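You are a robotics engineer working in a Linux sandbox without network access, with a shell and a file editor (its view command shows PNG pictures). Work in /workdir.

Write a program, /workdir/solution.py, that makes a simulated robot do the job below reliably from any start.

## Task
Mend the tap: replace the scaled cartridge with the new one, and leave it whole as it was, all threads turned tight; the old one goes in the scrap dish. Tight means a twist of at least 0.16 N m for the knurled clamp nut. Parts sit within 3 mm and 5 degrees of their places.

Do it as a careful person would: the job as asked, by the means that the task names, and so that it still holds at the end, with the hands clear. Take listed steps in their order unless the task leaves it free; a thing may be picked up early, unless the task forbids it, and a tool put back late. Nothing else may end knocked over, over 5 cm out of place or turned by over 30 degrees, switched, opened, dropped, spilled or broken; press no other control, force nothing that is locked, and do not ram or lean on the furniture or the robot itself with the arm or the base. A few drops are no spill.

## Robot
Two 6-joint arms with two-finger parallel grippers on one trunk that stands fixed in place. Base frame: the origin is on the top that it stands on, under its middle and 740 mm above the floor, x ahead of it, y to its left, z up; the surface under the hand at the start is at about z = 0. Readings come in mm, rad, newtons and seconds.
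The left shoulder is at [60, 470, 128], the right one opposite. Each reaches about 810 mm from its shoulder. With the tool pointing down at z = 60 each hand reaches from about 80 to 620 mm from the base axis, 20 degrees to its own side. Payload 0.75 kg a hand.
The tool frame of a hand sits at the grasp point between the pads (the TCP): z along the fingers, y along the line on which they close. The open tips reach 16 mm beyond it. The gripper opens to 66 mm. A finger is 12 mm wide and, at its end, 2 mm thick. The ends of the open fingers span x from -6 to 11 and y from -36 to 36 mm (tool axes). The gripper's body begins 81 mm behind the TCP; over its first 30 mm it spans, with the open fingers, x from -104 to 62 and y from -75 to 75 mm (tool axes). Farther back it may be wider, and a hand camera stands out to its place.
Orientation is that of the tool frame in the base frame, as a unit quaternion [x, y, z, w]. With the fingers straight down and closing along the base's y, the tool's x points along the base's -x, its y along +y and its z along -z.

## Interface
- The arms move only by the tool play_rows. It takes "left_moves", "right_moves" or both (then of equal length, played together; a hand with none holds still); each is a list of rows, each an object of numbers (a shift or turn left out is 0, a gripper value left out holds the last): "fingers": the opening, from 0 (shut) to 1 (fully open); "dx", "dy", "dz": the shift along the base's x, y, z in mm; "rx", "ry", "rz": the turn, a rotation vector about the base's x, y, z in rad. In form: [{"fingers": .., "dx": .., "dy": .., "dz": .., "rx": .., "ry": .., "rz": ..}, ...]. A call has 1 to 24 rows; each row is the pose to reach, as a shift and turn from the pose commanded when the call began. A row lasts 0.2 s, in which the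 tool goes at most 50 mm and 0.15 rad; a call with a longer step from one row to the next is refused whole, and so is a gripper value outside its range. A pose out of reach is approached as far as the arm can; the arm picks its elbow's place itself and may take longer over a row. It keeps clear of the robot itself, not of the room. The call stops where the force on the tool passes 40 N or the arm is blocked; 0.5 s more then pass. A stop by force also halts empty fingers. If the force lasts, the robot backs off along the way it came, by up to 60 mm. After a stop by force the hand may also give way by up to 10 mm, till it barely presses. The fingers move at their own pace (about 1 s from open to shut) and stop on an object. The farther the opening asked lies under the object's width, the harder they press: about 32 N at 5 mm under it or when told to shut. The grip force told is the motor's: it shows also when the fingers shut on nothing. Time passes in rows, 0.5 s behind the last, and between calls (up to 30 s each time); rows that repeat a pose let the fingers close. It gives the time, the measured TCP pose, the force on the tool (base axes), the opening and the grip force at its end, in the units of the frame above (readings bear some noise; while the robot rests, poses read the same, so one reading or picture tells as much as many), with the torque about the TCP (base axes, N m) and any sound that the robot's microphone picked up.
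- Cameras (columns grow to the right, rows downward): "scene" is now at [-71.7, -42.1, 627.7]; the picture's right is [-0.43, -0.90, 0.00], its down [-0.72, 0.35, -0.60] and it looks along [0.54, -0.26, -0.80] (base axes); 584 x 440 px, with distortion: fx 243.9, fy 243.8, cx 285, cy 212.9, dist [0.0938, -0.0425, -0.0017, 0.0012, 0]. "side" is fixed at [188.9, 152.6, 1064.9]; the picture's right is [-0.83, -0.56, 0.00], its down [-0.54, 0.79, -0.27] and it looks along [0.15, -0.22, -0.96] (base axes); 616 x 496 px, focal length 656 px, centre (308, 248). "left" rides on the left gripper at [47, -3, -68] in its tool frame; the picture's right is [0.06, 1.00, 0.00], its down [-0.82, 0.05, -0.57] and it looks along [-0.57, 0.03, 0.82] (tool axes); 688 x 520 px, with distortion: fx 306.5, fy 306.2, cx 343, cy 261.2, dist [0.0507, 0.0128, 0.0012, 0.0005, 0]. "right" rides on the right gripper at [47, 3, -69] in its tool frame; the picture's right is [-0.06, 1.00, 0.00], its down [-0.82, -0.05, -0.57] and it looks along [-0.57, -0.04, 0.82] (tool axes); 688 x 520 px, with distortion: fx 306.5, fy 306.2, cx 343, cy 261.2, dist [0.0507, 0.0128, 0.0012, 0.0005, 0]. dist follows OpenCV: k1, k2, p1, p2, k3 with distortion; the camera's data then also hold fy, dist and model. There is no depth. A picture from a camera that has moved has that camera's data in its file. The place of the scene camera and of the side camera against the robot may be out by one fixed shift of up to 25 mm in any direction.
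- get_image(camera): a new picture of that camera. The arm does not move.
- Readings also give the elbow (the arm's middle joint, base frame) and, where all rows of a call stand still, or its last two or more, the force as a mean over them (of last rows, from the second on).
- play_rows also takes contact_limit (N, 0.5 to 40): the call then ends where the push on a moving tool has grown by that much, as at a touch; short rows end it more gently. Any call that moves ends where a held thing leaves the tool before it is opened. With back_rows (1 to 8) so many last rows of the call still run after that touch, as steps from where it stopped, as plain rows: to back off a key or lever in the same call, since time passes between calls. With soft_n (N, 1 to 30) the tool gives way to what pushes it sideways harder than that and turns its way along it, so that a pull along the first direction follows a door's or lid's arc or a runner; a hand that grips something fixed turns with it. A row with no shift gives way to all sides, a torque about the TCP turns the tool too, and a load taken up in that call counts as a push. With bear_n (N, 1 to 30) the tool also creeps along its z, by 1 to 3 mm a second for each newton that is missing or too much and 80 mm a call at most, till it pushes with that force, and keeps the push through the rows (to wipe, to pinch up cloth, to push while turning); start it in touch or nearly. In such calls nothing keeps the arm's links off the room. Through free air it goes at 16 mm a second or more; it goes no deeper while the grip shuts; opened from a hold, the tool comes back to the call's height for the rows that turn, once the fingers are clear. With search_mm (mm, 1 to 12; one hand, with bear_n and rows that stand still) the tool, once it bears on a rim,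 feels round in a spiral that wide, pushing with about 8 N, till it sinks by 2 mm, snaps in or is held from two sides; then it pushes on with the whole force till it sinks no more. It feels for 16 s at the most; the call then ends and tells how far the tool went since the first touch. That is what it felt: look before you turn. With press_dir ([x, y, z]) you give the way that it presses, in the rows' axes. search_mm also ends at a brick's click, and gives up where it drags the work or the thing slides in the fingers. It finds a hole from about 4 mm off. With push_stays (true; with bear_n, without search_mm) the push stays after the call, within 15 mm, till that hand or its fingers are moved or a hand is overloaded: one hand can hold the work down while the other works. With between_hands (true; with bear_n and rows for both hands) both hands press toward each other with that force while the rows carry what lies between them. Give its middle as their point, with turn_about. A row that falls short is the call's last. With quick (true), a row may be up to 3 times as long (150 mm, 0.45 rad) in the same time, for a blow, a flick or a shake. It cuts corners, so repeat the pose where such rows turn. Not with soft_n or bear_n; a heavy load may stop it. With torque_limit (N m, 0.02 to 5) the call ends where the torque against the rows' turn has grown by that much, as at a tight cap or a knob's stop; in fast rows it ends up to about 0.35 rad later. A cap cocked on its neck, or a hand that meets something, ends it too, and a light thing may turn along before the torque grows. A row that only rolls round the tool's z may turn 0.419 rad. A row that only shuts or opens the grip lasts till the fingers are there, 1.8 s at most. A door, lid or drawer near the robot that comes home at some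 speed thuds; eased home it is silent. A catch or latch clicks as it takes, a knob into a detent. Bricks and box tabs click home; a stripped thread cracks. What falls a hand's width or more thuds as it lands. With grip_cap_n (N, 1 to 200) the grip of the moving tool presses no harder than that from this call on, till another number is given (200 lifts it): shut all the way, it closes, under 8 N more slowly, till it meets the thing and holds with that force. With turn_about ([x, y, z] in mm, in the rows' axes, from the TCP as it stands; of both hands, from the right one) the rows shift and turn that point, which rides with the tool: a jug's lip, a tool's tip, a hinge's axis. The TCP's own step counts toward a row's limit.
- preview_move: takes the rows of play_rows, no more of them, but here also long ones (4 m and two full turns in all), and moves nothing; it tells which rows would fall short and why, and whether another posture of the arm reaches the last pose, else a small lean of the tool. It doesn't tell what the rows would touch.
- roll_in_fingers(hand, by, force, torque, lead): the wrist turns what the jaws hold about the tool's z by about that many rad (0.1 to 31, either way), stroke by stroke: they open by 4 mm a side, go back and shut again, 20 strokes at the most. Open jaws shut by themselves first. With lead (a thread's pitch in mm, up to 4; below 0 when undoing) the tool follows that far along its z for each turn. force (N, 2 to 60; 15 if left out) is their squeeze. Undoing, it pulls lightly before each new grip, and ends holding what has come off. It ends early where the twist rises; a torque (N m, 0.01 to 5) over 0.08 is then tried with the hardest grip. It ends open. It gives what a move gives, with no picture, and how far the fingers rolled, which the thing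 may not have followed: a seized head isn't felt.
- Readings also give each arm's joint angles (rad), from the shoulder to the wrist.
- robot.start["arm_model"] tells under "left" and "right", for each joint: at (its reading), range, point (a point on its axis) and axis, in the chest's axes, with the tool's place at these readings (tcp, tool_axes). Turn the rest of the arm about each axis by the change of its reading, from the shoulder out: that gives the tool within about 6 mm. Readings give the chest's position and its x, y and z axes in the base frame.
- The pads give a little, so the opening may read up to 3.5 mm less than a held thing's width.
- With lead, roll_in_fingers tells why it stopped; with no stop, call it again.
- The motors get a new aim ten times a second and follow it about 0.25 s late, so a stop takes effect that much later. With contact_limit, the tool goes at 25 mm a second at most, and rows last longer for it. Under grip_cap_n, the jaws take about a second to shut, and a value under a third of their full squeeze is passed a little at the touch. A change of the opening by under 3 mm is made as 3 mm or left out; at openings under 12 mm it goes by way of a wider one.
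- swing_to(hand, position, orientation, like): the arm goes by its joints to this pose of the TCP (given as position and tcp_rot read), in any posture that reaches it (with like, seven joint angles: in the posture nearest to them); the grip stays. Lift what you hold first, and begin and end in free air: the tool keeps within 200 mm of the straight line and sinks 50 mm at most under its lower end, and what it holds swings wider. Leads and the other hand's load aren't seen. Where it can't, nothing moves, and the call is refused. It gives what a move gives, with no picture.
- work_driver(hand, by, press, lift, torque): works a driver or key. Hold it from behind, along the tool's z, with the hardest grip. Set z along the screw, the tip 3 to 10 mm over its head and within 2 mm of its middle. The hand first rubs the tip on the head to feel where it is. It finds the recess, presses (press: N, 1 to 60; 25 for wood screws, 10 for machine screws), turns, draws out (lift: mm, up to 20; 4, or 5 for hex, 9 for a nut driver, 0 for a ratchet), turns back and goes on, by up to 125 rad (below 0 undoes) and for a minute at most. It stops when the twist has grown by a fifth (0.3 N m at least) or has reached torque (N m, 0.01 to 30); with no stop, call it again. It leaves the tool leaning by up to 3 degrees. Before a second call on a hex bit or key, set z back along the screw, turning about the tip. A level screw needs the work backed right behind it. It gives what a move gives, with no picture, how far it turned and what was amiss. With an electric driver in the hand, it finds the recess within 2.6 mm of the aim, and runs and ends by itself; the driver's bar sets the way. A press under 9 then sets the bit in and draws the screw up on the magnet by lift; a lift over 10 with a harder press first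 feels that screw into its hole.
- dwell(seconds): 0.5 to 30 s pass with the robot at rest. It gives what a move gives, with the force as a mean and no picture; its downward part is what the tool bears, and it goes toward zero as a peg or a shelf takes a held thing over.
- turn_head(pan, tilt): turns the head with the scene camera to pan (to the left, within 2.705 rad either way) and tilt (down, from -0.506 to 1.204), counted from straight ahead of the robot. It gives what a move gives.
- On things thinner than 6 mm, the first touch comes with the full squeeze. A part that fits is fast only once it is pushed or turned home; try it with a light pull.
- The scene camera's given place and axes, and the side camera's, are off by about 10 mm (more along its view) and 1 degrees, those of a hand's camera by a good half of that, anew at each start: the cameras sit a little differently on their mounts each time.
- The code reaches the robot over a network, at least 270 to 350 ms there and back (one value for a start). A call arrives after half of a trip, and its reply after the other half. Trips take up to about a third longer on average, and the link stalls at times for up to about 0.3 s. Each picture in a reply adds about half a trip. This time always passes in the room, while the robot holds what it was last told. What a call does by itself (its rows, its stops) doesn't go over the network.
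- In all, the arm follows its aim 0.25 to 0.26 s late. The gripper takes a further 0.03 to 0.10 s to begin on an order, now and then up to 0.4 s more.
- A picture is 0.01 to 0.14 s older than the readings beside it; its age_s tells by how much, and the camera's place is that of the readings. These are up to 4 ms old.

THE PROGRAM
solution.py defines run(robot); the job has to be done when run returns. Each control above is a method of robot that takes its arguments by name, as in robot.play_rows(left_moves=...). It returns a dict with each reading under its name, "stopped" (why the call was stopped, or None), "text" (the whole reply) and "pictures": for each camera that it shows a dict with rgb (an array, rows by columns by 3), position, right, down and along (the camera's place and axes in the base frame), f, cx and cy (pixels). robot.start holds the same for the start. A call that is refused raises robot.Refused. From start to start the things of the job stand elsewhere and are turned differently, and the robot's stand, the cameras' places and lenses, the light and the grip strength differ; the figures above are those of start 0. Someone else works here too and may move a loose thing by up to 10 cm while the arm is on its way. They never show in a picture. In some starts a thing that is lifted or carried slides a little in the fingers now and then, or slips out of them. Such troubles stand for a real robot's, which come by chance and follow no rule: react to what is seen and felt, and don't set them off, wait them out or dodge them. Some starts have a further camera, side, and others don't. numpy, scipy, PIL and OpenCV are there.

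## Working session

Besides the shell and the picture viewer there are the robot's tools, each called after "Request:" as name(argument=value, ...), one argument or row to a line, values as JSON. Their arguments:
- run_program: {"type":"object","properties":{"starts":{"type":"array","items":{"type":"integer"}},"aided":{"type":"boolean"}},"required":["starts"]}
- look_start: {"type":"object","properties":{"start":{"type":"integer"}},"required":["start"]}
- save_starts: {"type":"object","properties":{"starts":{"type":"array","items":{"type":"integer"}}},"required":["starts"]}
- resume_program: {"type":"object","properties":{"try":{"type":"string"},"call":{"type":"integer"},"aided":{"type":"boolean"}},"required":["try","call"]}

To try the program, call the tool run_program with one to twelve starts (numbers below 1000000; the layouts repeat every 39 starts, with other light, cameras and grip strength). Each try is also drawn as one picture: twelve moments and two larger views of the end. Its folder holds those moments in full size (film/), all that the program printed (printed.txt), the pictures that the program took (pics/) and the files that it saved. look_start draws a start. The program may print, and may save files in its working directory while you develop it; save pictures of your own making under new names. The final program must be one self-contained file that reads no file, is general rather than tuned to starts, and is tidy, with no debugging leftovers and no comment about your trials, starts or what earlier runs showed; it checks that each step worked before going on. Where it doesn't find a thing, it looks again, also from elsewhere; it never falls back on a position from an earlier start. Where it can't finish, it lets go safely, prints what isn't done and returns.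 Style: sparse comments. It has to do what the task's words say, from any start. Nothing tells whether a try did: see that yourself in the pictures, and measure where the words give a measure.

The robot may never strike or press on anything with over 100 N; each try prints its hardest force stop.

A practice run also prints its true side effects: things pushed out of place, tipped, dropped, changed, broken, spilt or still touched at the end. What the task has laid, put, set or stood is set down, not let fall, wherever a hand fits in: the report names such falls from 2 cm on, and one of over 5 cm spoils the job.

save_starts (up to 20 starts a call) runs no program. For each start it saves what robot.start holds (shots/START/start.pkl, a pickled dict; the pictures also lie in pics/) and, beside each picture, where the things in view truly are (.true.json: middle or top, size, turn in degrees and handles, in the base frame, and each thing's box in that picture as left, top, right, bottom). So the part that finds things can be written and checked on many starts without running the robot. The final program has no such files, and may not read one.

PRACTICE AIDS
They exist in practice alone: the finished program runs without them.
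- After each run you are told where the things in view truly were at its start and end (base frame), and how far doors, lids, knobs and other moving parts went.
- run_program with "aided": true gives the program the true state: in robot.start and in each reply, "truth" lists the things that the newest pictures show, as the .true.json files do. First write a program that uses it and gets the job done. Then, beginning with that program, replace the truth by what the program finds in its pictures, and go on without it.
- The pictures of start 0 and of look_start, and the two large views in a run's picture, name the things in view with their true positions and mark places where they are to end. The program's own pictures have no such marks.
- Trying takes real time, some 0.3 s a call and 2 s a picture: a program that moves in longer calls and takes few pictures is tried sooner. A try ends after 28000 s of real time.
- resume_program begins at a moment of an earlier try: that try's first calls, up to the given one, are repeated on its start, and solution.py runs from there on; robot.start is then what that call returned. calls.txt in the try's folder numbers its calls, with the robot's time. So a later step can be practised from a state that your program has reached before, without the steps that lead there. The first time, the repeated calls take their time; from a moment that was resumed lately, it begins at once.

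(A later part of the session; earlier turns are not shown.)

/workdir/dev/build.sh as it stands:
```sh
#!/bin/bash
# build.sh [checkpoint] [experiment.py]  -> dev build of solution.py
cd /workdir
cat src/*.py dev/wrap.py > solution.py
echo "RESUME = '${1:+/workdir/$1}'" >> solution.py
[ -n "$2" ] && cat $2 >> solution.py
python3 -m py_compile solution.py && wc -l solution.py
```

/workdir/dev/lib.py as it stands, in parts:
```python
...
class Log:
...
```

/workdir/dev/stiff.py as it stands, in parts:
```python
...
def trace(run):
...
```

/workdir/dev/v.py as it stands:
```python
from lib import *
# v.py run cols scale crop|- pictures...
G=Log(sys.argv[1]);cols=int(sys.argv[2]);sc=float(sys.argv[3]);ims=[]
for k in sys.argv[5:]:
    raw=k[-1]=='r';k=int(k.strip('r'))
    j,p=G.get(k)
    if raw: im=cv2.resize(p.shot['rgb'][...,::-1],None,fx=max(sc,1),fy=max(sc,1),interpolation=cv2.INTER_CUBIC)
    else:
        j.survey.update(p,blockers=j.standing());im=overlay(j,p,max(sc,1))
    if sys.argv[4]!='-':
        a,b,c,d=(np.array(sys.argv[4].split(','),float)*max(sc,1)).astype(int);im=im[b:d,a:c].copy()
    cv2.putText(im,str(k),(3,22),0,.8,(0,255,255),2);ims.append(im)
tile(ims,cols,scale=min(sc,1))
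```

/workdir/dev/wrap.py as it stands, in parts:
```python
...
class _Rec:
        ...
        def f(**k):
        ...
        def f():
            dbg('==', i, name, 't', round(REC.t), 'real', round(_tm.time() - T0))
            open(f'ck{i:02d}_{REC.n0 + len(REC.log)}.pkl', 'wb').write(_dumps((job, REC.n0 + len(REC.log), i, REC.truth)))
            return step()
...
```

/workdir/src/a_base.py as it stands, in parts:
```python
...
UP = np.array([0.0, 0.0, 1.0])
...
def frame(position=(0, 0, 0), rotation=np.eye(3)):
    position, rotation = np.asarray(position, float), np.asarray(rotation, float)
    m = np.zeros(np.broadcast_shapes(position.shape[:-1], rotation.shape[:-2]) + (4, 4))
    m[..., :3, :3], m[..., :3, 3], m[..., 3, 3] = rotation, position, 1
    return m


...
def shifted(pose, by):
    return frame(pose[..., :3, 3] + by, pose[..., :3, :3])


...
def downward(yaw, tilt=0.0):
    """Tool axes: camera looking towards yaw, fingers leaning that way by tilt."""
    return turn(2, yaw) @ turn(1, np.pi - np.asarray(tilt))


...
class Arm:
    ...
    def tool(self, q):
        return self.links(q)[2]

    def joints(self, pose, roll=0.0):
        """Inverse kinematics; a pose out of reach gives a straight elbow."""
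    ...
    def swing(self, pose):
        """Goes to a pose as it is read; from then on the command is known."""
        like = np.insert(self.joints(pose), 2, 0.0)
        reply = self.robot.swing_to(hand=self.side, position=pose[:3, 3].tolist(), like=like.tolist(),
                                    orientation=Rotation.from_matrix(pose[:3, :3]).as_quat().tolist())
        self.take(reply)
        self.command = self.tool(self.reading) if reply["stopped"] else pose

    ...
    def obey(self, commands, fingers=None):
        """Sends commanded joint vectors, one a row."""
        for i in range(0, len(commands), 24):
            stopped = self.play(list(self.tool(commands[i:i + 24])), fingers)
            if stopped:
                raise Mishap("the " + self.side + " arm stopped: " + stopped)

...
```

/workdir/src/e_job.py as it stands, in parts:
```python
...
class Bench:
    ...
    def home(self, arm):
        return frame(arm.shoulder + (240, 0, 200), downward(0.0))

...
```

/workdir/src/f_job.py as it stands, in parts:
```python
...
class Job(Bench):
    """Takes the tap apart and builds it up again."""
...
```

```bash
cd /workdir && grep -v -e settle -e "look " -e measure runs/018_start1/printed.txt | cut -c1-150 | sed -n 126,225p
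```

```text
 400 p23     turn 2 2.79 [ 0.18 -0.01  0.08] [-1.4  0.7  3.9] 45.2 135.12
 404 p24        T clamp nut [319.  90.] z [105.0, 146.0] yaw 148.0 tilt 0
 404 p24        T tap [318.4  89.4] z [8.0, 116.0] yaw -125.0 tilt 0
 405 p24     grip 44.9 17.7 [-0.22  0.14  0.  ]
 406 p24        drive 2.94 went 0.0 [326.27  88.7  135.26] F [ 5.5 -7.7  5.8] 44.9
 407 p24     turn 3 -2.4 [0.19 0.13 0.05] [ 5.6 -8.   5.4] 44.6 135.12
 408 p24     turn 3 -2.01 [0.09 0.18 0.08] [ 1.9 -1.5 -0.1] 44.1 135.02
 409 p24     turn 3 -1.61 [0.3  0.24 0.12] [ 0.7 -0.5  0.3] 43.9 135.05
 410 p24     turn 3 -1.22 [0.3  0.05 0.1 ] [-0.7  1.9  0.4] 43.9 135.07
 411 p24     turn 3 -0.84 [-0.2  -0.21  0.32] [-0.4 -1.8  0.7] 43.9 135.1
 417 p25        T clamp nut [318.  90.] z [104.0, 145.0] yaw 41.0 tilt 0
 417 p25        T tap [318.4  89.4] z [8.0, 116.0] yaw -125.0 tilt 0
 417 p25        T new cartridge [318.  90.] z [98.0, 173.0] yaw 35.0 tilt 1
 417 p25     stem 0.69 [ 0.59  0.31 98.  ]
 417 p25  == 12 fit the limiter ring t 782 real 496
 417 p25   plan limiter ring True left [0.29 0.  ] [325.56  89.36 149.  ]
 419 p26        T limiter ring [478. 229.] z [8.0, 16.0] yaw -126.0 tilt 0
 428 p27     grip 29.0 22.2
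 430 p28     in hand [ 2.79  0.01 18.19] [-0.15 -0.04] width 29.0
 430 p28        T limiter ring [478. 228.] z [84.0, 93.0] yaw -126.0 tilt 1
 432 p29     in hand [ 2.86  0.11 17.77] [-0.15 -0.04] width 29.0
 432 p29        T limiter ring [317.  92.] z [182.0, 190.0] yaw -126.0 tilt 0
 434 p30     in hand [ 2.75  0.08 18.1 ] [-0.15 -0.04] width 29.0
 434 p30        T limiter ring [318.  90.] z [182.0, 190.0] yaw -126.0 tilt 1
 441 p30        drive 0.94 went 3.02 [327.7   89.2  190.78] F [  8.6 -10.9   3.1] 29.0
 442 p30        drive 0.64 went 4.31 [327.58  89.52 186.47] F [  7.9 -11.4   3.2] 29.0
 443 p30        drive 0.35 went 4.31 [327.59  89.41 182.16] F [  7.8 -11.3   3.3] 29.0
 444 p30        drive 0.55 went 3.8 [327.43  89.36 178.37] F [  8.7 -12.2   3.5] 29.0
 445 p30        drive 1.13 went 3.4 [327.54  89.23 174.97] F [  8.7 -11.9   2.6] 29.0
 446 p30        drive 1.2 went 3.93 [327.37  89.5  171.04] F [  8.9 -11.6   1.6] 29.0
 447 p30        drive 1.92 went 3.26 [327.49  89.17 167.79] F [  9.2 -11.6   4.3] 29.0
 448 p30        drive 5.9 went -0.11 [327.35  89.25 167.9 ] F [ 5.9 -8.   5.9] 29.0
 449 p30        drive 9.14 went 0.13 [327.27  89.5  167.77] F [ 6.8 -9.   8.6] 29.0
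 453 p31        T limiter ring [317.  91.] z [149.0, 158.0] yaw -126.0 tilt 1
 453 p31        T tap [318.4  89.4] z [8.0, 116.0] yaw -125.0 tilt 0
 453 p31        T new cartridge [318.  90.] z [98.0, 173.0] yaw 35.0 tilt 1
 453 p31     stem 0.65 [ 0.93  0.77 98.  ]
 453 p31  == 13 fit the shroud t 842 real 570
 453 p31   plan shroud True left [-28.21   0.  ] [324.86  88.3   98.  ]
 455 p32        T shroud [390. 291.] z [8.0, 69.0] yaw -125.0 tilt 0
 459 p33     grip 50.4 32.4
 461 p34     in hand [ 3.07  0.18 46.47] [ 0.04 -0.27] width 50.4
 461 p34        T shroud [389. 291.] z [84.0, 146.0] yaw -125.0 tilt 0
 463 p35     in hand [ 3.01  0.25 46.6 ] [ 0.04 -0.27] width 50.4
 463 p35        T shroud [317.  89.] z [183.0, 244.0] yaw -126.0 tilt 0
 465 p36     in hand [ 3.01  0.24 46.6 ] [ 0.04 -0.27] width 50.4
 465 p36        T shroud [317.  89.] z [154.0, 215.0] yaw -126.0 tilt 0
 470 p36        drive 0.89 went 3.08 [328.05  86.54 192.77] F [  9.2 -12.4   3.4] 50.4
 471 p36        drive 1.64 went 7.21 [328.2   87.13 185.56] F [  8.2 -11.1   2.9] 50.4
 472 p36        drive 3.68 went 5.89 [328.34  87.17 179.67] F [ 6.6 -9.3  2.9] 50.4
 473 p36        drive 4.21 went 2.95 [327.82  87.68 176.72] F [ 5.4 -7.9  3.2] 50.4
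 474 p36        drive 5.11 went 2.58 [327.9   87.47 174.14] F [ 5.6 -8.   2.2] 50.4
 475 p36        drive 5.75 went 2.83 [327.71  87.53 171.32] F [ 1.  -1.7 -1.2] 50.4
 476 p36        drive 8.21 went 0.96 [327.88  87.22 170.36] F [ 4.5 -5.4  3.2] 50.4
 477 p36        drive 9.41 went 2.25 [327.65  87.85 168.11] F [ 4.1 -5.8  4.3] 50.4
 478 p36        drive 9.41 went 3.52 [327.56  87.88 164.59] F [ 5.5 -6.6  4.8] 50.4
 479 p36        drive 9.81 went 3.09 [327.5   87.93 161.5 ] F [ 6.4 -9.   7.5] 50.4
 480 p36        drive 12.32 went 0.91 [327.49  87.94 160.59] F [ 6.  -8.5  8.5] 50.4
 481 p36        drive 15.15 went 0.57 [327.68  87.85 160.02] F [ 6.2 -7.9  8.9] 50.4
 482 p36        drive 16.17 went 2.43 [327.46  87.8  157.59] F [-1.7  2.4  3.5] 50.4
 483 p36        drive 17.14 went 2.52 [327.74  87.86 155.06] F [ 6.9 -9.   9.2] 50.3
 484 p36        drive 17.74 went 2.87 [327.91  87.7  152.19] F [ 5.9 -7.7  8.2] 50.3
 485 p36        drive 17.65 went 3.58 [327.81  87.61 148.61] F [ 6.5 -8.7  8.8] 50.3
 486 p36        drive 19.0 went 2.1 [327.8   87.91 146.52] F [ 7.  -8.1 12.4] 50.3
 487 p36        drive 22.32 went 0.09 [327.86  87.96 146.42] F [ 1.1 -0.9 12.5] 50.3
 488 p36        drive 25.71 went 0.0 [327.86  87.96 146.42] F [ 4.2 -5.7 16.7] 50.3
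 489 p36        drive 28.69 went 0.42 [327.81  88.   146.  ] F [-0.2 -0.7 16.7] 50.3
 493 p37        T shroud [318.  90.] z [100.0, 161.0] yaw -127.0 tilt 0
 493 p37        T tap [318.4  90.4] z [8.0, 116.0] yaw -125.0 tilt 0
 493 p37        T new cartridge [318.  91.] z [98.0, 172.0] yaw 35.0 tilt 1
 493 p37     stem 0.69 [ 0.79  0.5  98.  ]
 493 p37  == 14 fit the lever t 908 real 668
 493 p37   plan lever True left [-92.98   0.  ] [325.07  89.81 160.  ]
 495 p38        T lever [241.6 261.2] z [8.0, 46.0] yaw 57.0 tilt 0
Trying again: the lever has been moved
 495 p38  == 14 fit the lever t 914 real 672
 495 p38   plan lever True left [27.18  0.  ] [326.09  89.41 160.  ]
 497 p39        T lever [241.6 261.2] z [8.0, 46.0] yaw 57.0 tilt 0
 502 p40     grip 46.1 32.8
 504 p41     in hand [ 4.28  0.04 19.08] [-0.38 -0.01] width 46.1
 504 p41        T lever [241.6 262.2] z [85.0, 123.0] yaw 57.0 tilt 0
 507 p42     in hand [ 4.28  0.04 19.08] [-0.38 -0.01] width 46.1
 507 p42        T lever [316.8  90.9] z [179.0, 218.0] yaw -126.0 tilt 1
Trying again: the lever isn't seen between the fingers
Stopped: still holding
Not done: fit the lever; take the hands away
real 704 cpu 15 calls 291 pics 42 t 943
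```

```bash
cd /workdir && grep -e settle -e "look " runs/018_start1/printed.txt | awk '($1>=220 && $1<=233) || ($1>=291 && $1<=336) || ($1>=419 && $1<=441)' | cut -c1-120; cd dev; cat > stiff2.py <<'EOF'
from stiff import *
run,a,b=sys.argv[1],int(sys.argv[2]),int(sys.argv[3])
o=trace(run);G=Log(run)
n=min(int(f.split('_')[-1][:-4]) for f in glob.glob(f'/workdir/runs/{run}*/ck*.pkl'))
k=0
for i,(name,kw,r) in enumerate(G.L):
    if name=='play_rows' and not r['stopped']:
        x=o[k];k+=1
        if a<=n+i+1<=b: print(n+i+1,x[0],'d',(x[2]*1e3).round(1),'tau',x[3][1:3].round(1),'F',x[4],'q',(x[1]*1e3).round(0))
EOF
python3 stiff2.py 018 467 490
```

```text
 220 p1      look 0 0 [326.45  87.75] 54.7 [ 0.03 -0.06 -0.05  0.01 -0.02 -0.01]
 220 p1         settle 0 [ 2.91 -0.62  6.94] [-0.7  -0.31  0.26]
 220 p1         settle 0 [  2.91  -0.62 -54.06] [-0.7  -0.31  0.26]
 221 p1         settle 1 [-1.17 -0.86 -2.46] [-0.05 -0.2  -0.18]
 222 p1         settle 2 [-0.5  -1.28  0.27] [-0.28 -0.3  -0.21]
 223 p1         settle 3 [ 0.01 -1.55  3.95] [-0.18 -0.18 -0.08]
 224 p1         settle 4 [ 1.35  0.49 -4.86] [-0.22 -0.    0.24]
 225 p1         settle 5 [ 0.86 -0.65  1.37] [ 0.29 -0.17 -0.18]
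 226 p1         settle 6 [-0.72 -0.35 -7.56] [-0.28  0.04 -0.04]
 227 p1         settle 7 [-1.31  0.94 -3.03] [ 0.1   0.17 -0.07]
 228 p1         settle 8 [-1.47  1.01  0.25] [ 0.11  0.18 -0.08]
 230 p2      look 0 0 [326.45  87.75] 54.7 [-0.04 -0.04 -0.03 -0.03 -0.01 -0.01]
 230 p2         settle 0 [ 1.4  -2.49  6.05] [-0.8  -0.66 -0.11]
 231 p2         settle 1 [-1.4   0.69 -7.37] [0.27 0.33 0.21]
 232 p2         settle 2 [-0.56  0.15  0.26] [0.49 0.47 0.24]
 291 p13     look 7 15 [326.29  88.57] 54.97 [ 0.22  0.8   0.56 -0.03  0.26 -0.19]
 291 p13        settle 0 [1.5  0.27 0.07] [0.28 0.02 0.04]
 291 p13        settle 0 [  1.5    0.27 -68.93] [0.28 0.02 0.04]
 292 p13        settle 1 [-0.89  0.79 -5.98] [-0.16  0.03  0.02]
 293 p13        settle 2 [ 0.06 -0.83  1.42] [-0.46 -0.14  0.02]
 294 p13        settle 3 [ 0.31  0.04 -2.82] [-0.14 -0.25  0.07]
 295 p13        settle 4 [ 0.73  0.53 -2.28] [ 0.08 -0.35  0.03]
 296 p13        settle 5 [-1.62 -0.21 -0.23] [-0.1   0.3  -0.24]
 297 p13        settle 6 [ 0.85 -1.5   1.19] [-0.36 -0.33  0.12]
 298 p13        settle 7 [-0.88 -1.08  2.99] [-0.12  0.17 -0.2 ]
 299 p13        settle 8 [ 0.35 -0.15 -3.45] [-0.11 -0.35  0.18]
 301 p14     look 0 0 [326.17  88.02] 54.81 [-0.12  0.95  0.68 -0.3   0.29 -0.1 ]
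 301 p14        settle 0 [ 0.19  0.8  -2.57] [ 0.14 -0.14  0.12]
 302 p14        settle 1 [ 0.05  1.3  -1.96] [ 0.31 -0.07  0.13]
 303 p14        settle 2 [-0.6   0.7  -0.86] [ 0.19  0.12 -0.12]
 306 p15     look 8 18 [326.55  88.5 ] 54.66 [-0.02  0.79  0.64  0.01  0.37  0.04]
 308 p16     look 37 37 [326.02  88.1 ] 54.82 [-0.06 -0.46 -0.37 -0.44 -0.07 -0.22]
 308 p16        settle 0 [-0.59  2.   -1.38] [0.   0.08 0.07]
 309 p16        settle 1 [ 0.1  -0.27 -2.36] [ 0.14 -0.04  0.03]
 309 p16        settle 0 [  0.1   -0.27 -60.36] [ 0.14 -0.04  0.03]
 310 p16        settle 1 [-0.05  0.43 -7.31] [ 0.29  0.19 -0.  ]
 311 p16        settle 2 [-0.02  0.87 -1.76] [0.26 0.21 0.05]
 312 p17     look 35 35 [326.07  88.05] 54.78 [-0.17  0.2  -0.04 -0.3  -0.17 -0.12]
 312 p17        settle 0 [ 0.44 -0.04 -6.3 ] [-0.73 -0.18 -0.  ]
 313 p17        settle 1 [ 0.93  0.47 -0.61] [-0.83 -0.4   0.01]
 314 p17        settle 2 [-0.25  0.02  1.85] [-0.74 -0.35  0.08]
 321 p18     look 38 38 [325.92  88.  ] 54.73 [ 0.19  0.2   0.21  0.01  0.16 -0.13]
 323 p19     look 42 42 [326.04  88.01] 54.77 [-0.42  0.11 -0.04 -0.53 -0.12  0.02]
 323 p19        settle 0 [-1.06 -0.21  1.06] [ 0.03 -0.2   0.07]
 323 p19        settle 0 [ -1.06  -0.21 -60.94] [ 0.03 -0.2   0.07]
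 324 p19        settle 1 [ 0.75 -0.77 -4.45] [0.15 0.15 0.02]
 325 p19        settle 2 [ 0.03  0.16 -2.42] [0.36 0.3  0.01]
 326 p19        settle 3 [-0.06  0.54 -0.53] [0.36 0.3  0.02]
 327 p20     look 33 33 [326.04  87.92] 54.75 [-0.21  0.08  0.18 -0.31  0.29  0.01]
 327 p20        settle 0 [ 0.19  0.36 -0.47] [0.34 0.27 0.04]
 327 p20        settle 0 [-1.26  1.99 -5.09] [ 0.34  0.27 -0.  ]
 328 p20        settle 1 [-0.68  1.   -0.12] [-0.05  0.   -0.01]
 330 p21     look 49 49 [326.6   86.54] 54.47 [-0.51 -0.2   0.14 -0.48  0.33  0.15]
 330 p21        settle 0 [-1.16  1.4   2.87] [-0.26 -0.12 -0.  ]
 331 p21        settle 1 [-0.94  1.07  2.8 ] [-0.34 -0.18 -0.23]
 332 p21        settle 2 [-0.12 -0.15  3.07] [-0.65 -0.4   0.17]
 333 p21        settle 3 [ 0.56 -0.66 -2.89] [-0.2  -0.21 -0.04]
 334 p21        settle 4 [ 0.49 -0.09 -3.7 ] [-0.09 -0.15 -0.01]
 335 p21        settle 5 [-0.46 -0.17 -0.75] [ 0.    0.13 -0.  ]
 419 p26     look 0 0 [325.43  88.69] 54.47 [-0.2  -0.4  -0.78  0.13 -0.65  0.14]
 419 p26        settle 0 [-2.26  0.59 -1.34] [ 0.39  0.28 -0.07]
 419 p26        settle 0 [ -2.26   0.59 -83.84] [ 0.39  0.28 -0.07]
 420 p26        settle 1 [-0.17 -0.57 -4.81] [0.04 0.23 0.06]
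 421 p26        settle 2 [ 0.48 -0.91 -0.01] [0.01 0.17 0.12]
 422 p27     look 0 0 [325.42  88.69] 54.47 [-0.15 -0.42 -0.39 -0.07 -0.14  0.  ]
 422 p27        settle 0 [ 0.58 -1.13  0.08] [-0.02  0.13  0.14]
 423 p27        settle 1 [ 0.99 -1.02  0.91] [-0.03  0.    0.06]
 424 p27        settle 2 [ 1.33 -1.24  2.43] [-0.12 -0.16  0.06]
 425 p27        settle 3 [-1.26  0.67 -3.97] [ 0.2   0.19 -0.27]
 426 p27        settle 4 [-1.09 -0.45 -3.8 ] [ 0.    0.19 -0.06]
 427 p27        settle 5 [ 0.04  1.11 -0.57] [-0.01  0.17  0.17]
 430 p28     look 0 0 [325.41  88.68] 54.47 [-0.3  -0.47 -0.55 -0.17 -0.31  0.02]
 432 p29     look 55 55 [325.21  87.9 ] 54.54 [ 0.19  0.04 -0.2   0.29 -0.38 -0.07]
 432 p29        settle 0 [ 0.5  -2.07 -0.39] [-0.02 -0.03 -0.11]
 433 p29        settle 1 [ 0.15 -0.07 -0.44] [ 0.56  0.29 -0.15]
 433 p29        settle 0 [ 0.15 -0.07 -2.44] [ 0.56  0.29 -0.15]
 434 p30     look 53 53 [324.97  88.  ] 54.49 [ 0.15 -0.   -0.2   0.23 -0.32 -0.04]
 434 p30        settle 0 [-0.22  0.05 -6.62] [ 0.56  0.3  -0.2 ]
 435 p30        settle 1 [-0.82  1.18 -2.75] [ 0.84  0.49 -0.18]
 436 p30        settle 2 [-0.68  0.08 -0.7 ] [0.51 0.46 0.18]
 437 p30        settle 3 [ 0.45  0.56 -0.32] [0.67 0.1  0.04]
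 438 p30        settle 4 [ 0.76 -0.39 -0.17] [ 0.36  0.13 -0.2 ]
 439 p30        settle 5 [-0.61 -0.73 -0.17] [0.29 0.45 0.06]
 440 p30        settle 6 [-0.27 -0.5  -0.17] [0.28 0.46 0.12]
467 left d [ -0.5 -25.4 -12.8   3.1   5.3  -7.3] tau [-0.   3.5] F [  8.57 -12.55   2.57] q [ 955.  381. 1151.   -3. 1658.  396.]
468 left d [  4.2 -25.5 -13.    0.   -2.1  -0.3] tau [-1.1  0.8] F [ 3.78 -5.45 -1.25] q [ 955.  381. 1151.   -0. 1660.  389.]
469 left d [  5.7 -25.2 -13.4  -6.2  -1.9   8.7] tau [-0.8  1.7] F [ 5.88 -7.94  0.16] q [ 955.  381. 1151.   -0. 1656.  389.]
470 left d [  4.8 -26.1  -9.   -6.6  -0.8   8.8] tau [0.3 3.7] F [  9.2 -12.4   3.4] q [ 955.  381. 1162.    0. 1641.  389.]
471 left d [  4.8 -22.6 -11.9  -4.3   2.9   7. ] tau [0.3 3.4] F [  8.2 -11.1   2.9] q [ 956.  377. 1191.   -2. 1613.  391.]
472 left d [  5.  -22.   -5.7  -4.3  -1.2  -1.9] tau [0.5 3. ] F [ 6.6 -9.3  2.9] q [ 955.  377. 1211.   -2. 1593.  400.]
473 left d [  3.7 -18.7  -9.1  -2.    1.   -1.8] tau [0.7 2.6] F [ 5.4 -7.9  3.2] q [ 957.  377. 1221.   -5. 1586.  400.]
474 left d [  3.3 -17.8  -7.4  -1.2   1.4  -2.8] tau [0.3 2.5] F [ 5.6 -8.   2.2] q [ 957.  377. 1230.   -5. 1576.  401.]
475 left d [  2.3 -15.7  -8.3   0.4   3.2   2.3] tau [-0.4  0.3] F [ 1.  -1.7 -1.2] q [ 958.  376. 1240.   -7. 1566.  396.]
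476 left d [  3.  -15.1  -0.8  -1.2  -2.    2.3] tau [1.  2.2] F [ 4.5 -5.4  3.2] q [ 957.  377. 1242.   -5. 1562.  396.]
477 left d [  2.6 -10.4  -4.    0.4   1.2   2.4] tau [1.5 2.6] F [ 4.1 -5.8  4.3] q [ 958.  376. 1251.   -7. 1555.  396.]
478 left d [ 2.5 -7.9 -8.1  0.6  7.1 -1.6] tau [1.8 3.2] F [ 5.5 -6.6  4.8] q [ 958.  376. 1263.   -7. 1542.  400.]
479 left d [ 2.4 -7.2 -7.7  0.6  7.1 -1.5] tau [2.8 4.4] F [ 6.4 -9.   7.5] q [ 958.  376. 1274.   -7. 1531.  400.]
480 left d [ 2.4 -5.7 -1.4  0.6  1.2 -1.5] tau [3.3 4.5] F [ 6.  -8.5  8.5] q [ 958.  375. 1278.   -7. 1527.  400.]
481 left d [ 2.6 -2.   2.6  0.6  0.6 -2.4] tau [3.5 4.6] F [ 6.2 -7.9  8.9] q [ 958.  376. 1279.   -7. 1524.  401.]
482 left d [ 2.3  0.9  1.6  0.4  4.3 -4.4] tau [1.9 0.6] F [-1.7  2.4  3.5] q [ 958.  378. 1284.   -7. 1519.  403.]
483 left d [ 2.7  1.7  3.5  0.6  4.  -4.4] tau [3.7 5.1] F [ 6.9 -9.   9.2] q [ 958.  379. 1291.   -7. 1511.  403.]
484 left d [ 2.8  3.9  2.3  0.7  8.3 -4.3] tau [3.3 4.5] F [ 5.9 -7.7  8.2] q [ 957.  379. 1300.   -7. 1499.  403.]
485 left d [ 2.6  5.6 -0.7  0.6 13.4 -6.3] tau [3.6 4.9] F [ 6.5 -8.7  8.8] q [ 958.  379. 1312.   -7. 1485.  405.]
486 left d [ 2.9  6.6  2.4  0.6  9.3 -6.2] tau [5.3 5.9] F [ 7.  -8.1 12.4] q [ 957.  379. 1319.   -7. 1478.  405.]
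487 left d [ 3.3  9.3  9.6  0.   2.8 -2.1] tau [5.9 4.2] F [ 1.1 -0.9 12.5] q [ 957.  379. 1319.   -7. 1478.  401.]
488 left d [ 3.3 14.7 12.9 -0.3  2.7 -2.1] tau [7.5 6.5] F [ 4.2 -5.7 16.7] q [ 957.  379. 1319.   -7. 1478.  401.]
489 left d [ 3.  19.3 16.   0.3  2.7 -1.1] tau [7.9 5.3] F [-0.2 -0.7 16.7] q [ 957.  380. 1319.   -7. 1478.  400.]
490 left d [  3.8 -13.5 -18.1  -4.3   0.5   5.7] tau [ 0.4 -0.1] F [-0.2  1.3  1.2] q [ 958.  379. 1319.   -7. 1478.  401.]
```

```bash
cd /workdir/dev && python3 v.py 018 2 1 - 42r 41r 37 13
```

```text
(no output)
```

View /workdir/dev/m.png

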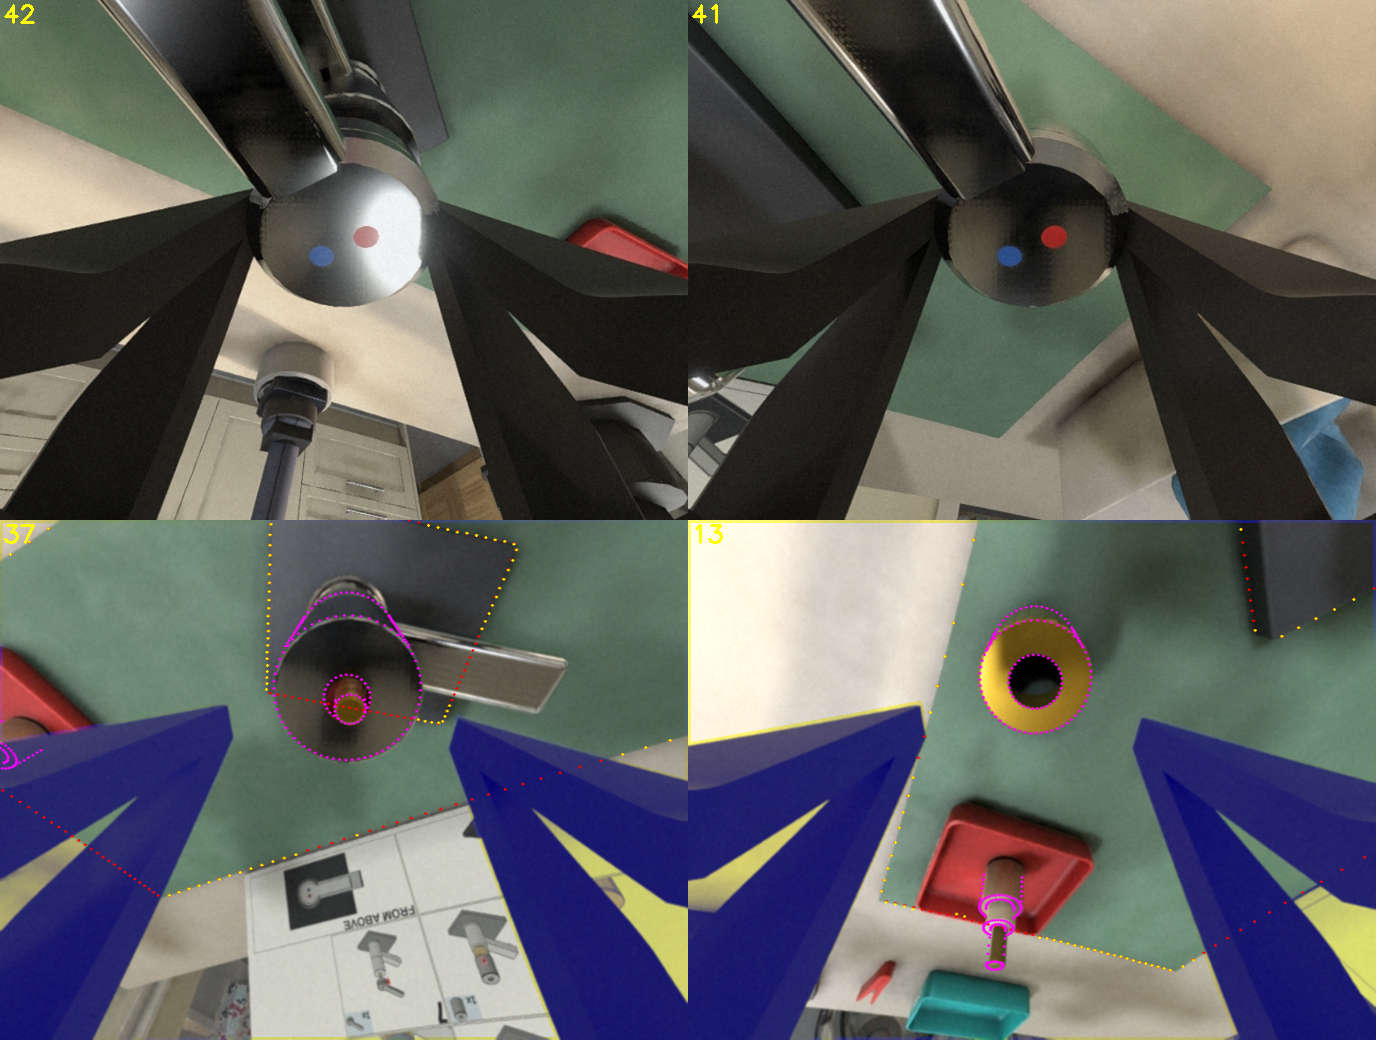

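```bash
cd /workdir/dev; cat > stiff3.py <<'EOF'
from stiff import *
run=sys.argv[1]
o=trace(run);G=Log(run)
n=min(int(f.split('_')[-1][:-4]) for f in glob.glob(f'/workdir/runs/{run}*/ck*.pkl'))
k=0;pq=pc=None
R=[tuple(map(int,a.split('-'))) for a in sys.argv[2:]]
for i,(name,kw,r) in enumerate(G.L):
    if name=='play_rows' and not r['stopped']:
        x=o[k];k+=1;c=x[1]+x[2]
        if any(a<=n+i+1<=b for a,b in R): print(n+i+1,len(kw[x[0]+'_moves']),'dcmd',((c-pc)*1e3).round(1),'dq',((x[1]-pq)*1e3).round(1),'d',(x[2]*1e3).round(1))
        pq,pc=x[1],c
EOF
python3 stiff3.py 018 221-232 292-303 420-427 435-440
```

```text
221 8 dcmd [  -7.    61.2  113.7    6.  -158.6    0. ] dq [  -6.8   35.3  111.3    5.1 -156.9    0. ] d [-2.2 -7.1 -0.8  1.2 -8.3  0.7]
222 3 dcmd [ 5.5  2.   3.4 -6.  -5.5  0. ] dq [ 0.9  2.7  2.9 -1.8 -1.4  2. ] d [  2.4  -7.7  -0.4  -3.1 -12.4  -1.3]
223 3 dcmd [ 1.6 -0.  -0.  -0.  -2.6 -1.2] dq [  0.4  -0.7  14.8   0.1 -16.7  -2. ] d [  3.6  -7.  -15.2  -3.1   1.7  -0.5]
224 3 dcmd [  1.6 -35.1 -25.7  -0.9  20.5   0. ] dq [  4.2  -5.6 -19.2  -2.5  23.6  -1. ] d [  1.  -36.5 -21.7  -1.6  -1.3   0.5]
225 3 dcmd [ -5.3  33.4  17.2   5.2 -16.    5.1] dq [ -3.3  -1.2  25.3   6.2 -29.7   3. ] d [ -0.9  -1.9 -29.8  -2.5  12.3   2.6]
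226 3 dcmd [  0.    1.2 -31.8  -8.6  26.6  -5.6] dq [  0.6   1.5 -35.1  -8.8  39.7   0. ] d [ -1.5  -2.1 -26.5  -2.3  -0.7  -3. ]
227 3 dcmd [  0.    5.8  21.4   7.3 -20.4  -1.2] dq [ -0.1   5.2   7.8   2.  -19.7   0. ] d [ -1.4  -1.5 -13.    3.   -1.4  -4.2]
228 3 dcmd [-0.   2.5  4.2  1.7 -1.6 -1.2] dq [-0.1  3.7  4.3 -0.  -8.2  0. ] d [ -1.3  -2.8 -13.1   4.7   5.1  -5.4]
229 3 dcmd [ 0.  -0.  -0.   1.7  9.5 -1.2] dq [ 0.   6.7  0.2  3.  14.3  0. ] d [ -1.3  -9.5 -13.3   3.4   0.3  -6.5]
231 4 dcmd [  0.  -40.8 -17.8  -4.9  -0.   -1.2] dq [ -0.6 -13.8 -11.6  -0.2   0.3  -7. ] d [ -0.7 -36.5 -19.5  -1.3   0.   -0.8]
232 3 dcmd [  4.2  35.3  21.    0.  -15.7   8.5] dq [  0.6  -0.4  28.3   0.1 -32.3   0. ] d [  3.   -0.7 -26.8  -1.4  16.7   7.7]
292 9 dcmd [  -5.1   35.9  161.9   -0.9 -182.8   -4.9] dq [  -2.6   41.7  134.1   -2.9 -168.7   -2. ] d [-2.1 -5.6  0.7  0.7 -5.6 -2.5]
293 3 dcmd [ 0.   4.1  9.5  5.2 -9.9  0. ] dq [  0.2   3.7  18.3   1.1 -16.1   0. ] d [-2.3 -5.2 -8.2  4.9  0.5 -2.5]
294 3 dcmd [  0.  -34.7 -11.4  -0.    6.   -0. ] dq [-0.5 -4.9 -5.3  3.8  5.7 -2. ] d [ -1.8 -34.9 -14.2   1.1   0.9  -0.5]
295 3 dcmd [  0.   27.3  14.7   0.  -10.4   0. ] dq [-0.1 -1.1  3.8  3.  -5.7  0. ] d [-1.7 -6.5 -3.3 -1.9 -3.8 -0.5]
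296 3 dcmd [ 0.   1.7  3.4 -9.  -4.3  5.9] dq [  0.1   1.2   4.6 -12.   -7.    7. ] d [-1.8 -6.1 -4.5  1.  -1.1 -1.5]
297 3 dcmd [ 0.  -0.  -0.   8.5  5.3 -7.6] dq [-0.  -0.1  5.1  9.   3.2 -8. ] d [-1.8 -6.  -9.6  0.6  1.1 -1.1]
298 3 dcmd [  0.   -0.    0.   -6.6 -10.3   6.8] dq [ -0.   -0.6   7.2  -7.  -13.5   7. ] d [ -1.7  -5.4 -16.8   0.9   4.3  -1.4]
299 3 dcmd [ -0.  -29.2 -26.7   7.7  23.4  -7.5] dq [ -0.7  -0.8 -20.3   8.8  24.   -9. ] d [ -1.1 -33.8 -23.2  -0.1   3.6   0.1]
300 3 dcmd [  0.   27.8  15.7  -0.  -11.8   0. ] dq [ 1.  -0.3  2.7 -1.6 -8.1  2. ] d [ -2.1  -5.8 -10.2   1.5  -0.1  -1.9]
302 3 dcmd [ 0.   1.9  3.9 -0.  -5.8  0. ] dq [ 0.1 -0.2  2.5  0.  -5.4  0. ] d [-2.1 -3.7 -8.8  1.5 -0.4 -1.9]
303 3 dcmd [ 0.   1.4  3.  -6.5  0.   6.5] dq [ 0.   0.2  3.4 -4.  -2.8  5. ] d [-2.2 -2.4 -9.2 -1.1  2.3 -0.4]
420 10 dcmd [   5.3   78.7  142.1   -7.6 -213.2    1.8] dq [   2.1   74.5  146.6   -5.  -217.3    1. ] d [ 3.  -0.1 -8.4 -3.   4.3  0.5]
421 3 dcmd [  0.    5.5   5.    0.  -10.5  -0. ] dq [  0.    5.    8.5   0.  -12.4  -1. ] d [  2.9   0.4 -12.   -3.    6.2   1.5]
423 3 dcmd [ 0.  -0.   0.   5.3 -3.7  2. ] dq [0.2 1.6 0.1 1.1 0.3 1. ] d [  2.8  -1.2 -12.1   1.2   2.2   2.5]
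424 3 dcmd [-0.  -0.  -0.  -0.  -4.9  1.2] dq [-0.   3.1  0.1 -0.   0.   0. ] d [  2.8  -4.3 -12.2   1.2  -2.8   3.7]
425 3 dcmd [  0.  -28.2 -23.8   0.   19.5   1.5] dq [ -0.   -4.2 -15.8   2.   11.8   5. ] d [  2.9 -28.3 -20.3  -0.8   4.9   0.2]
426 3 dcmd [-0.  27.2 14.5 -5.2 -7.4 -6.8] dq [-0.5 -0.8  2.1 -3.2  0.5 -3. ] d [ 3.4 -0.3 -7.9 -2.7 -2.9 -3.6]
427 3 dcmd [ 1.   4.4  3.9  5.4 -5.6  0. ] dq [ 3.9  4.1  4.4 -0.  -8.   0. ] d [ 0.4  0.  -8.4  2.7 -0.5 -3.6]
435 3 dcmd [ -0.   -1.   20.3   0.  -19.3  -0. ] dq [  0.3  -0.8  14.2   0.1 -19.4   0. ] d [  1.8 -25.4  -6.7  -3.6   2.1  -1.3]
436 3 dcmd [ 0.   0.   8.2 -1.1 -2.4 -5.9] dq [ 0.3  0.3  6.4 -2.9 -1.7 -6. ] d [  1.5 -25.6  -4.9  -1.8   1.3  -1.3]
437 3 dcmd [-0.   0.   0.   5.1  6.   6.9] dq [-0.6  0.1  1.2  6.7  0.1  2. ] d [  2.1 -25.7  -6.   -3.4   7.2   3.6]
438 3 dcmd [ 0.   0.   0.  -8.2  1.   1.3] dq [ 1.  -0.2  0.7 -3.6  3.7  5. ] d [  1.  -25.5  -6.7  -8.1   4.5  -0.1]
439 3 dcmd [-0.  -0.   0.  -1.4 -6.6 -6.7] dq [-0.4  0.1 -0.2 -5.2 -2.2 -5. ] d [  1.4 -25.6  -6.6  -4.3   0.1  -1.8]
440 3 dcmd [ 0.  -0.   0.   6.7  0.   5.3] dq [ 1.1 -0.   0.  -0.4  0.   0. ] d [  0.4 -25.6  -6.6   2.9   0.1   3.4]
```

```bash
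cd /workdir/dev && cat > x3.py <<'EOF'
def _x(job):
    REC.job = job
    def f():
        arm=job.arms[0]
        arm.swing(job.home(arm))
        P=frame((500,470,300),downward(0.0))
        def do(tag,c,how,rows=3):
            q0=arm.reading.copy();c0=arm.joints(arm.command);t0=REC.t
            if how=='rows': arm.obey([c]*rows)
            elif how=='ramp': arm.obey(list(np.linspace(c0,c,rows+1)[1:])+[c]*2)
            else: arm.swing(arm.tool(c))
            print(tag,how,'dcmd',((c-c0)*1e3).round(1),'dq',((arm.reading-q0)*1e3).round(1),'d',((c-arm.reading)*1e3).round(1),round(REC.t-t0,1))
        for how in ('rows','swing'):
            arm.swing(shifted(P,15*UP))
            for z in np.arange(0,-24,-3): do('down',arm.joints(shifted(P,z*UP)),how)
            c=arm.joints(arm.command)
            for k in range(2): do('hold',c,how)
            for k in range(6): do('wig',c+np.array([0,0,0,1,0,-1])*5e-3*(-1)**k,how)
            for k in range(6): do('sh',c+np.array([0,-20e-3*(k%2==0),0,0,0,0]),how)
            for k in range(6): do('el',c+np.array([0,-10e-3,4e-3*(k+1),0,-4e-3*(k+1),0]),how)
            for k in range(6): do('wr',c+np.array([0,-10e-3,24e-3,0,-24e-3+3e-3*(k+1),0]),how)
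        return True
    return [('x',f)]
Job.steps=_x
EOF
cd .. && dev/build.sh "" dev/x3.py
```

```text
1488 solution.py
```

Request:
run_program(
  starts=[1],
  aided=true,
)

```text
start 1: the program ran to its end; ended at 94 s after 71 calls; force stops 0; side effects: none; picture: runs/019_start1/film.png
truly, at the start (base frame, mm): mixer tap body middle [339.0, 115.0, 62.0], turned -124.0 degrees; new cartridge middle [427.0, -55.0, 45.0], turned 37.0 degrees; chrome shroud middle [321.0, 88.0, 129.0], turned -124.0 degrees; tap lever middle [341.0, 118.0, 179.0], turned -124.0 degrees; scrap dish top [285.0, -200.0, 12.0], turned -90.0 degrees; scrap dish middle [285.0, -200.0, 19.0], turned -90.0 degrees; green work board middle [365.0, 50.0, 4.0], turned -90.0 degrees; leaflet middle [635.0, 50.0, 133.0], turned -90.0 degrees
truly, at the end (base frame, mm): mixer tap body middle [339.0, 115.0, 62.0], turned -124.0 degrees; new cartridge middle [427.0, -55.0, 45.0], turned 37.0 degrees; chrome shroud middle [321.0, 88.0, 129.0], turned -124.0 degrees; tap lever middle [341.0, 118.0, 179.0], turned -124.0 degrees; scrap dish top [285.0, -200.0, 12.0], turned -90.0 degrees; blue pyjama top middle [360.0, 542.0, 36.0], its own corners (two of the hem, then the upper outer ends) [[355.0, 621.0, 5.0], [364.0, 549.0, 5.0], [261.0, 492.0, 5.0], [436.0, 596.0, 5.0]], the middle of its top edge [338.0, 458.0, 9.0], 20% lying open; washing tub middle [350.0, 545.0, 42.0], turned 180.0 degrees; scrap dish middle [285.0, -200.0, 19.0], turned -90.0 degrees; green work board middle [365.0, 50.0, 4.0], turned -90.0 degrees; leaflet middle [635.0, 50.0, 133.0], turned -90.0 degrees
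 -0.   0.  -0.1  0.   3. ] d [  0.5 -35.1   5.   -6.9  -9.7   7.2] 1.1
wig swing dcmd [  0.   0.   0.  10.   0. -10.] dq [-1.  -0.1 -0.1  0.4 -0.   0. ] d [  1.5 -35.    5.1   2.7  -9.7  -2.8] 1.1
wig swing dcmd [  0.   0.   0. -10.   0.  10.] dq [ 0.7  0.1 -0.2 -8.7 -0.2  5. ] d [  0.8 -35.1   5.3   1.4  -9.4   2.2] 1.2
sh swing dcmd [  0. -20.   0.   5.   0.  -5.] dq [  0.5 -24.2   6.8   4.4  -6.5  -5. ] d [  0.3 -30.9  -1.5   2.   -3.    2.2] 1.1
sh swing dcmd [-0. 20.  0.  0.  0.  0.] dq [-0.7  0.4  4.9  1.7 -3.4  0. ] d [  0.9 -11.3  -6.4   0.3   0.4   2.2] 1.1
sh swing dcmd [  0. -20.   0.  -0.   0.   0.] dq [ 0.3 -0.   1.9  0.2  1.9  0. ] d [  0.6 -31.3  -8.2   0.2  -1.5   2.2] 1.2
sh swing dcmd [-0. 20.  0.  0.  0.  0.] dq [ 0.   0.4 -1.4  0.   0.4  0. ] d [  0.6 -11.6  -6.9   0.2  -1.9   2.2] 1.0
sh swing dcmd [  0. -20.   0.  -0.   0.   0.] dq [-0.  -0.4 -0.3 -0.   2.9  0. ] d [  0.6 -31.2  -6.5   0.2  -4.8   2.2] 1.1
sh swing dcmd [-0. 20.  0.  0.  0.  0.] dq [-0.2  0.4 -1.1 -0.1 -3.3  0. ] d [  0.7 -11.7  -5.4   0.2  -1.5   2.2] 1.2
el swing dcmd [  0. -10.   4.  -0.  -4.   0.] dq [-0.  -0.2  0.3 -0.   1.4  0. ] d [  0.7 -21.5  -1.8   0.2  -6.9   2.2] 1.1
el swing dcmd [ 0. -0.  4. -0. -4.  0.] dq [ 0.  -0.2  0.7  0.  -3.1  0. ] d [  0.7 -21.2   1.5   0.2  -7.8   2.2] 1.0
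el swing dcmd [ 0.  0.  4. -0. -4.  0.] dq [ 0.   0.4  0.3  0.  -1.9  0. ] d [  0.7 -21.6   5.2   0.2  -9.9   2.2] 1.1
el swing dcmd [ 0. -0.  4. -0. -4.  0.] dq [-0.2 -0.8  4.6 -0.1 -5.8  0. ] d [  0.9 -20.8   4.6   0.3  -8.    2.2] 1.1
el swing dcmd [ 0.  0.  4. -0. -4.  0.] dq [ 0.3  0.1  3.9  0.2 -3.2  0. ] d [  0.6 -20.9   4.7   0.2  -8.8   2.2] 1.0
el swing dcmd [-0.  0.  4.  0. -4.  0.] dq [ 0.  -0.   2.1  0.  -2.9  0. ] d [  0.6 -20.9   6.6   0.2  -9.9   2.2] 1.1
wr swing dcmd [ 0. -0.  0. -0.  3.  0.] dq [-0.  -0.7 10.  -0.  -5.8  0. ] d [  0.6 -20.1  -3.4   0.2  -1.1   2.2] 1.1
wr swing dcmd [ 0. -0.  0. -0.  3.  0.] dq [0. 0. 0. 0. 0. 0.] d [  0.6 -20.1  -3.4   0.2   1.9   2.2] 1.1
wr swing dcmd [ 0. -0.  0. -0.  3.  0.] dq [-0.3  0.5  1.3 -0.2  5.3  0. ] d [  0.9 -20.6  -4.7   0.3  -0.4   2.2] 1.1
wr swing dcmd [ 0. -0.  0. -0.  3.  0.] dq [0. 0. 0. 0. 0. 0.] d [  0.9 -20.6  -4.7   0.3   2.6   2.2] 1.0
wr swing dcmd [ 0. -0.  0. -0.  3.  0.] dq [0.2 0.2 0.4 0.1 9.3 0. ] d [  0.7 -20.8  -5.2   0.2  -3.7   2.2] 1.1
wr swing dcmd [ 0. -0.  0. -0.  3.  0.] dq [-0.  -0.5  0.5 -0.  -0.4  0. ] d [  0.7 -20.4  -5.7   0.2  -0.3   2.2] 1.1
real 86 cpu 1 calls 71 pics 0 t 93
```

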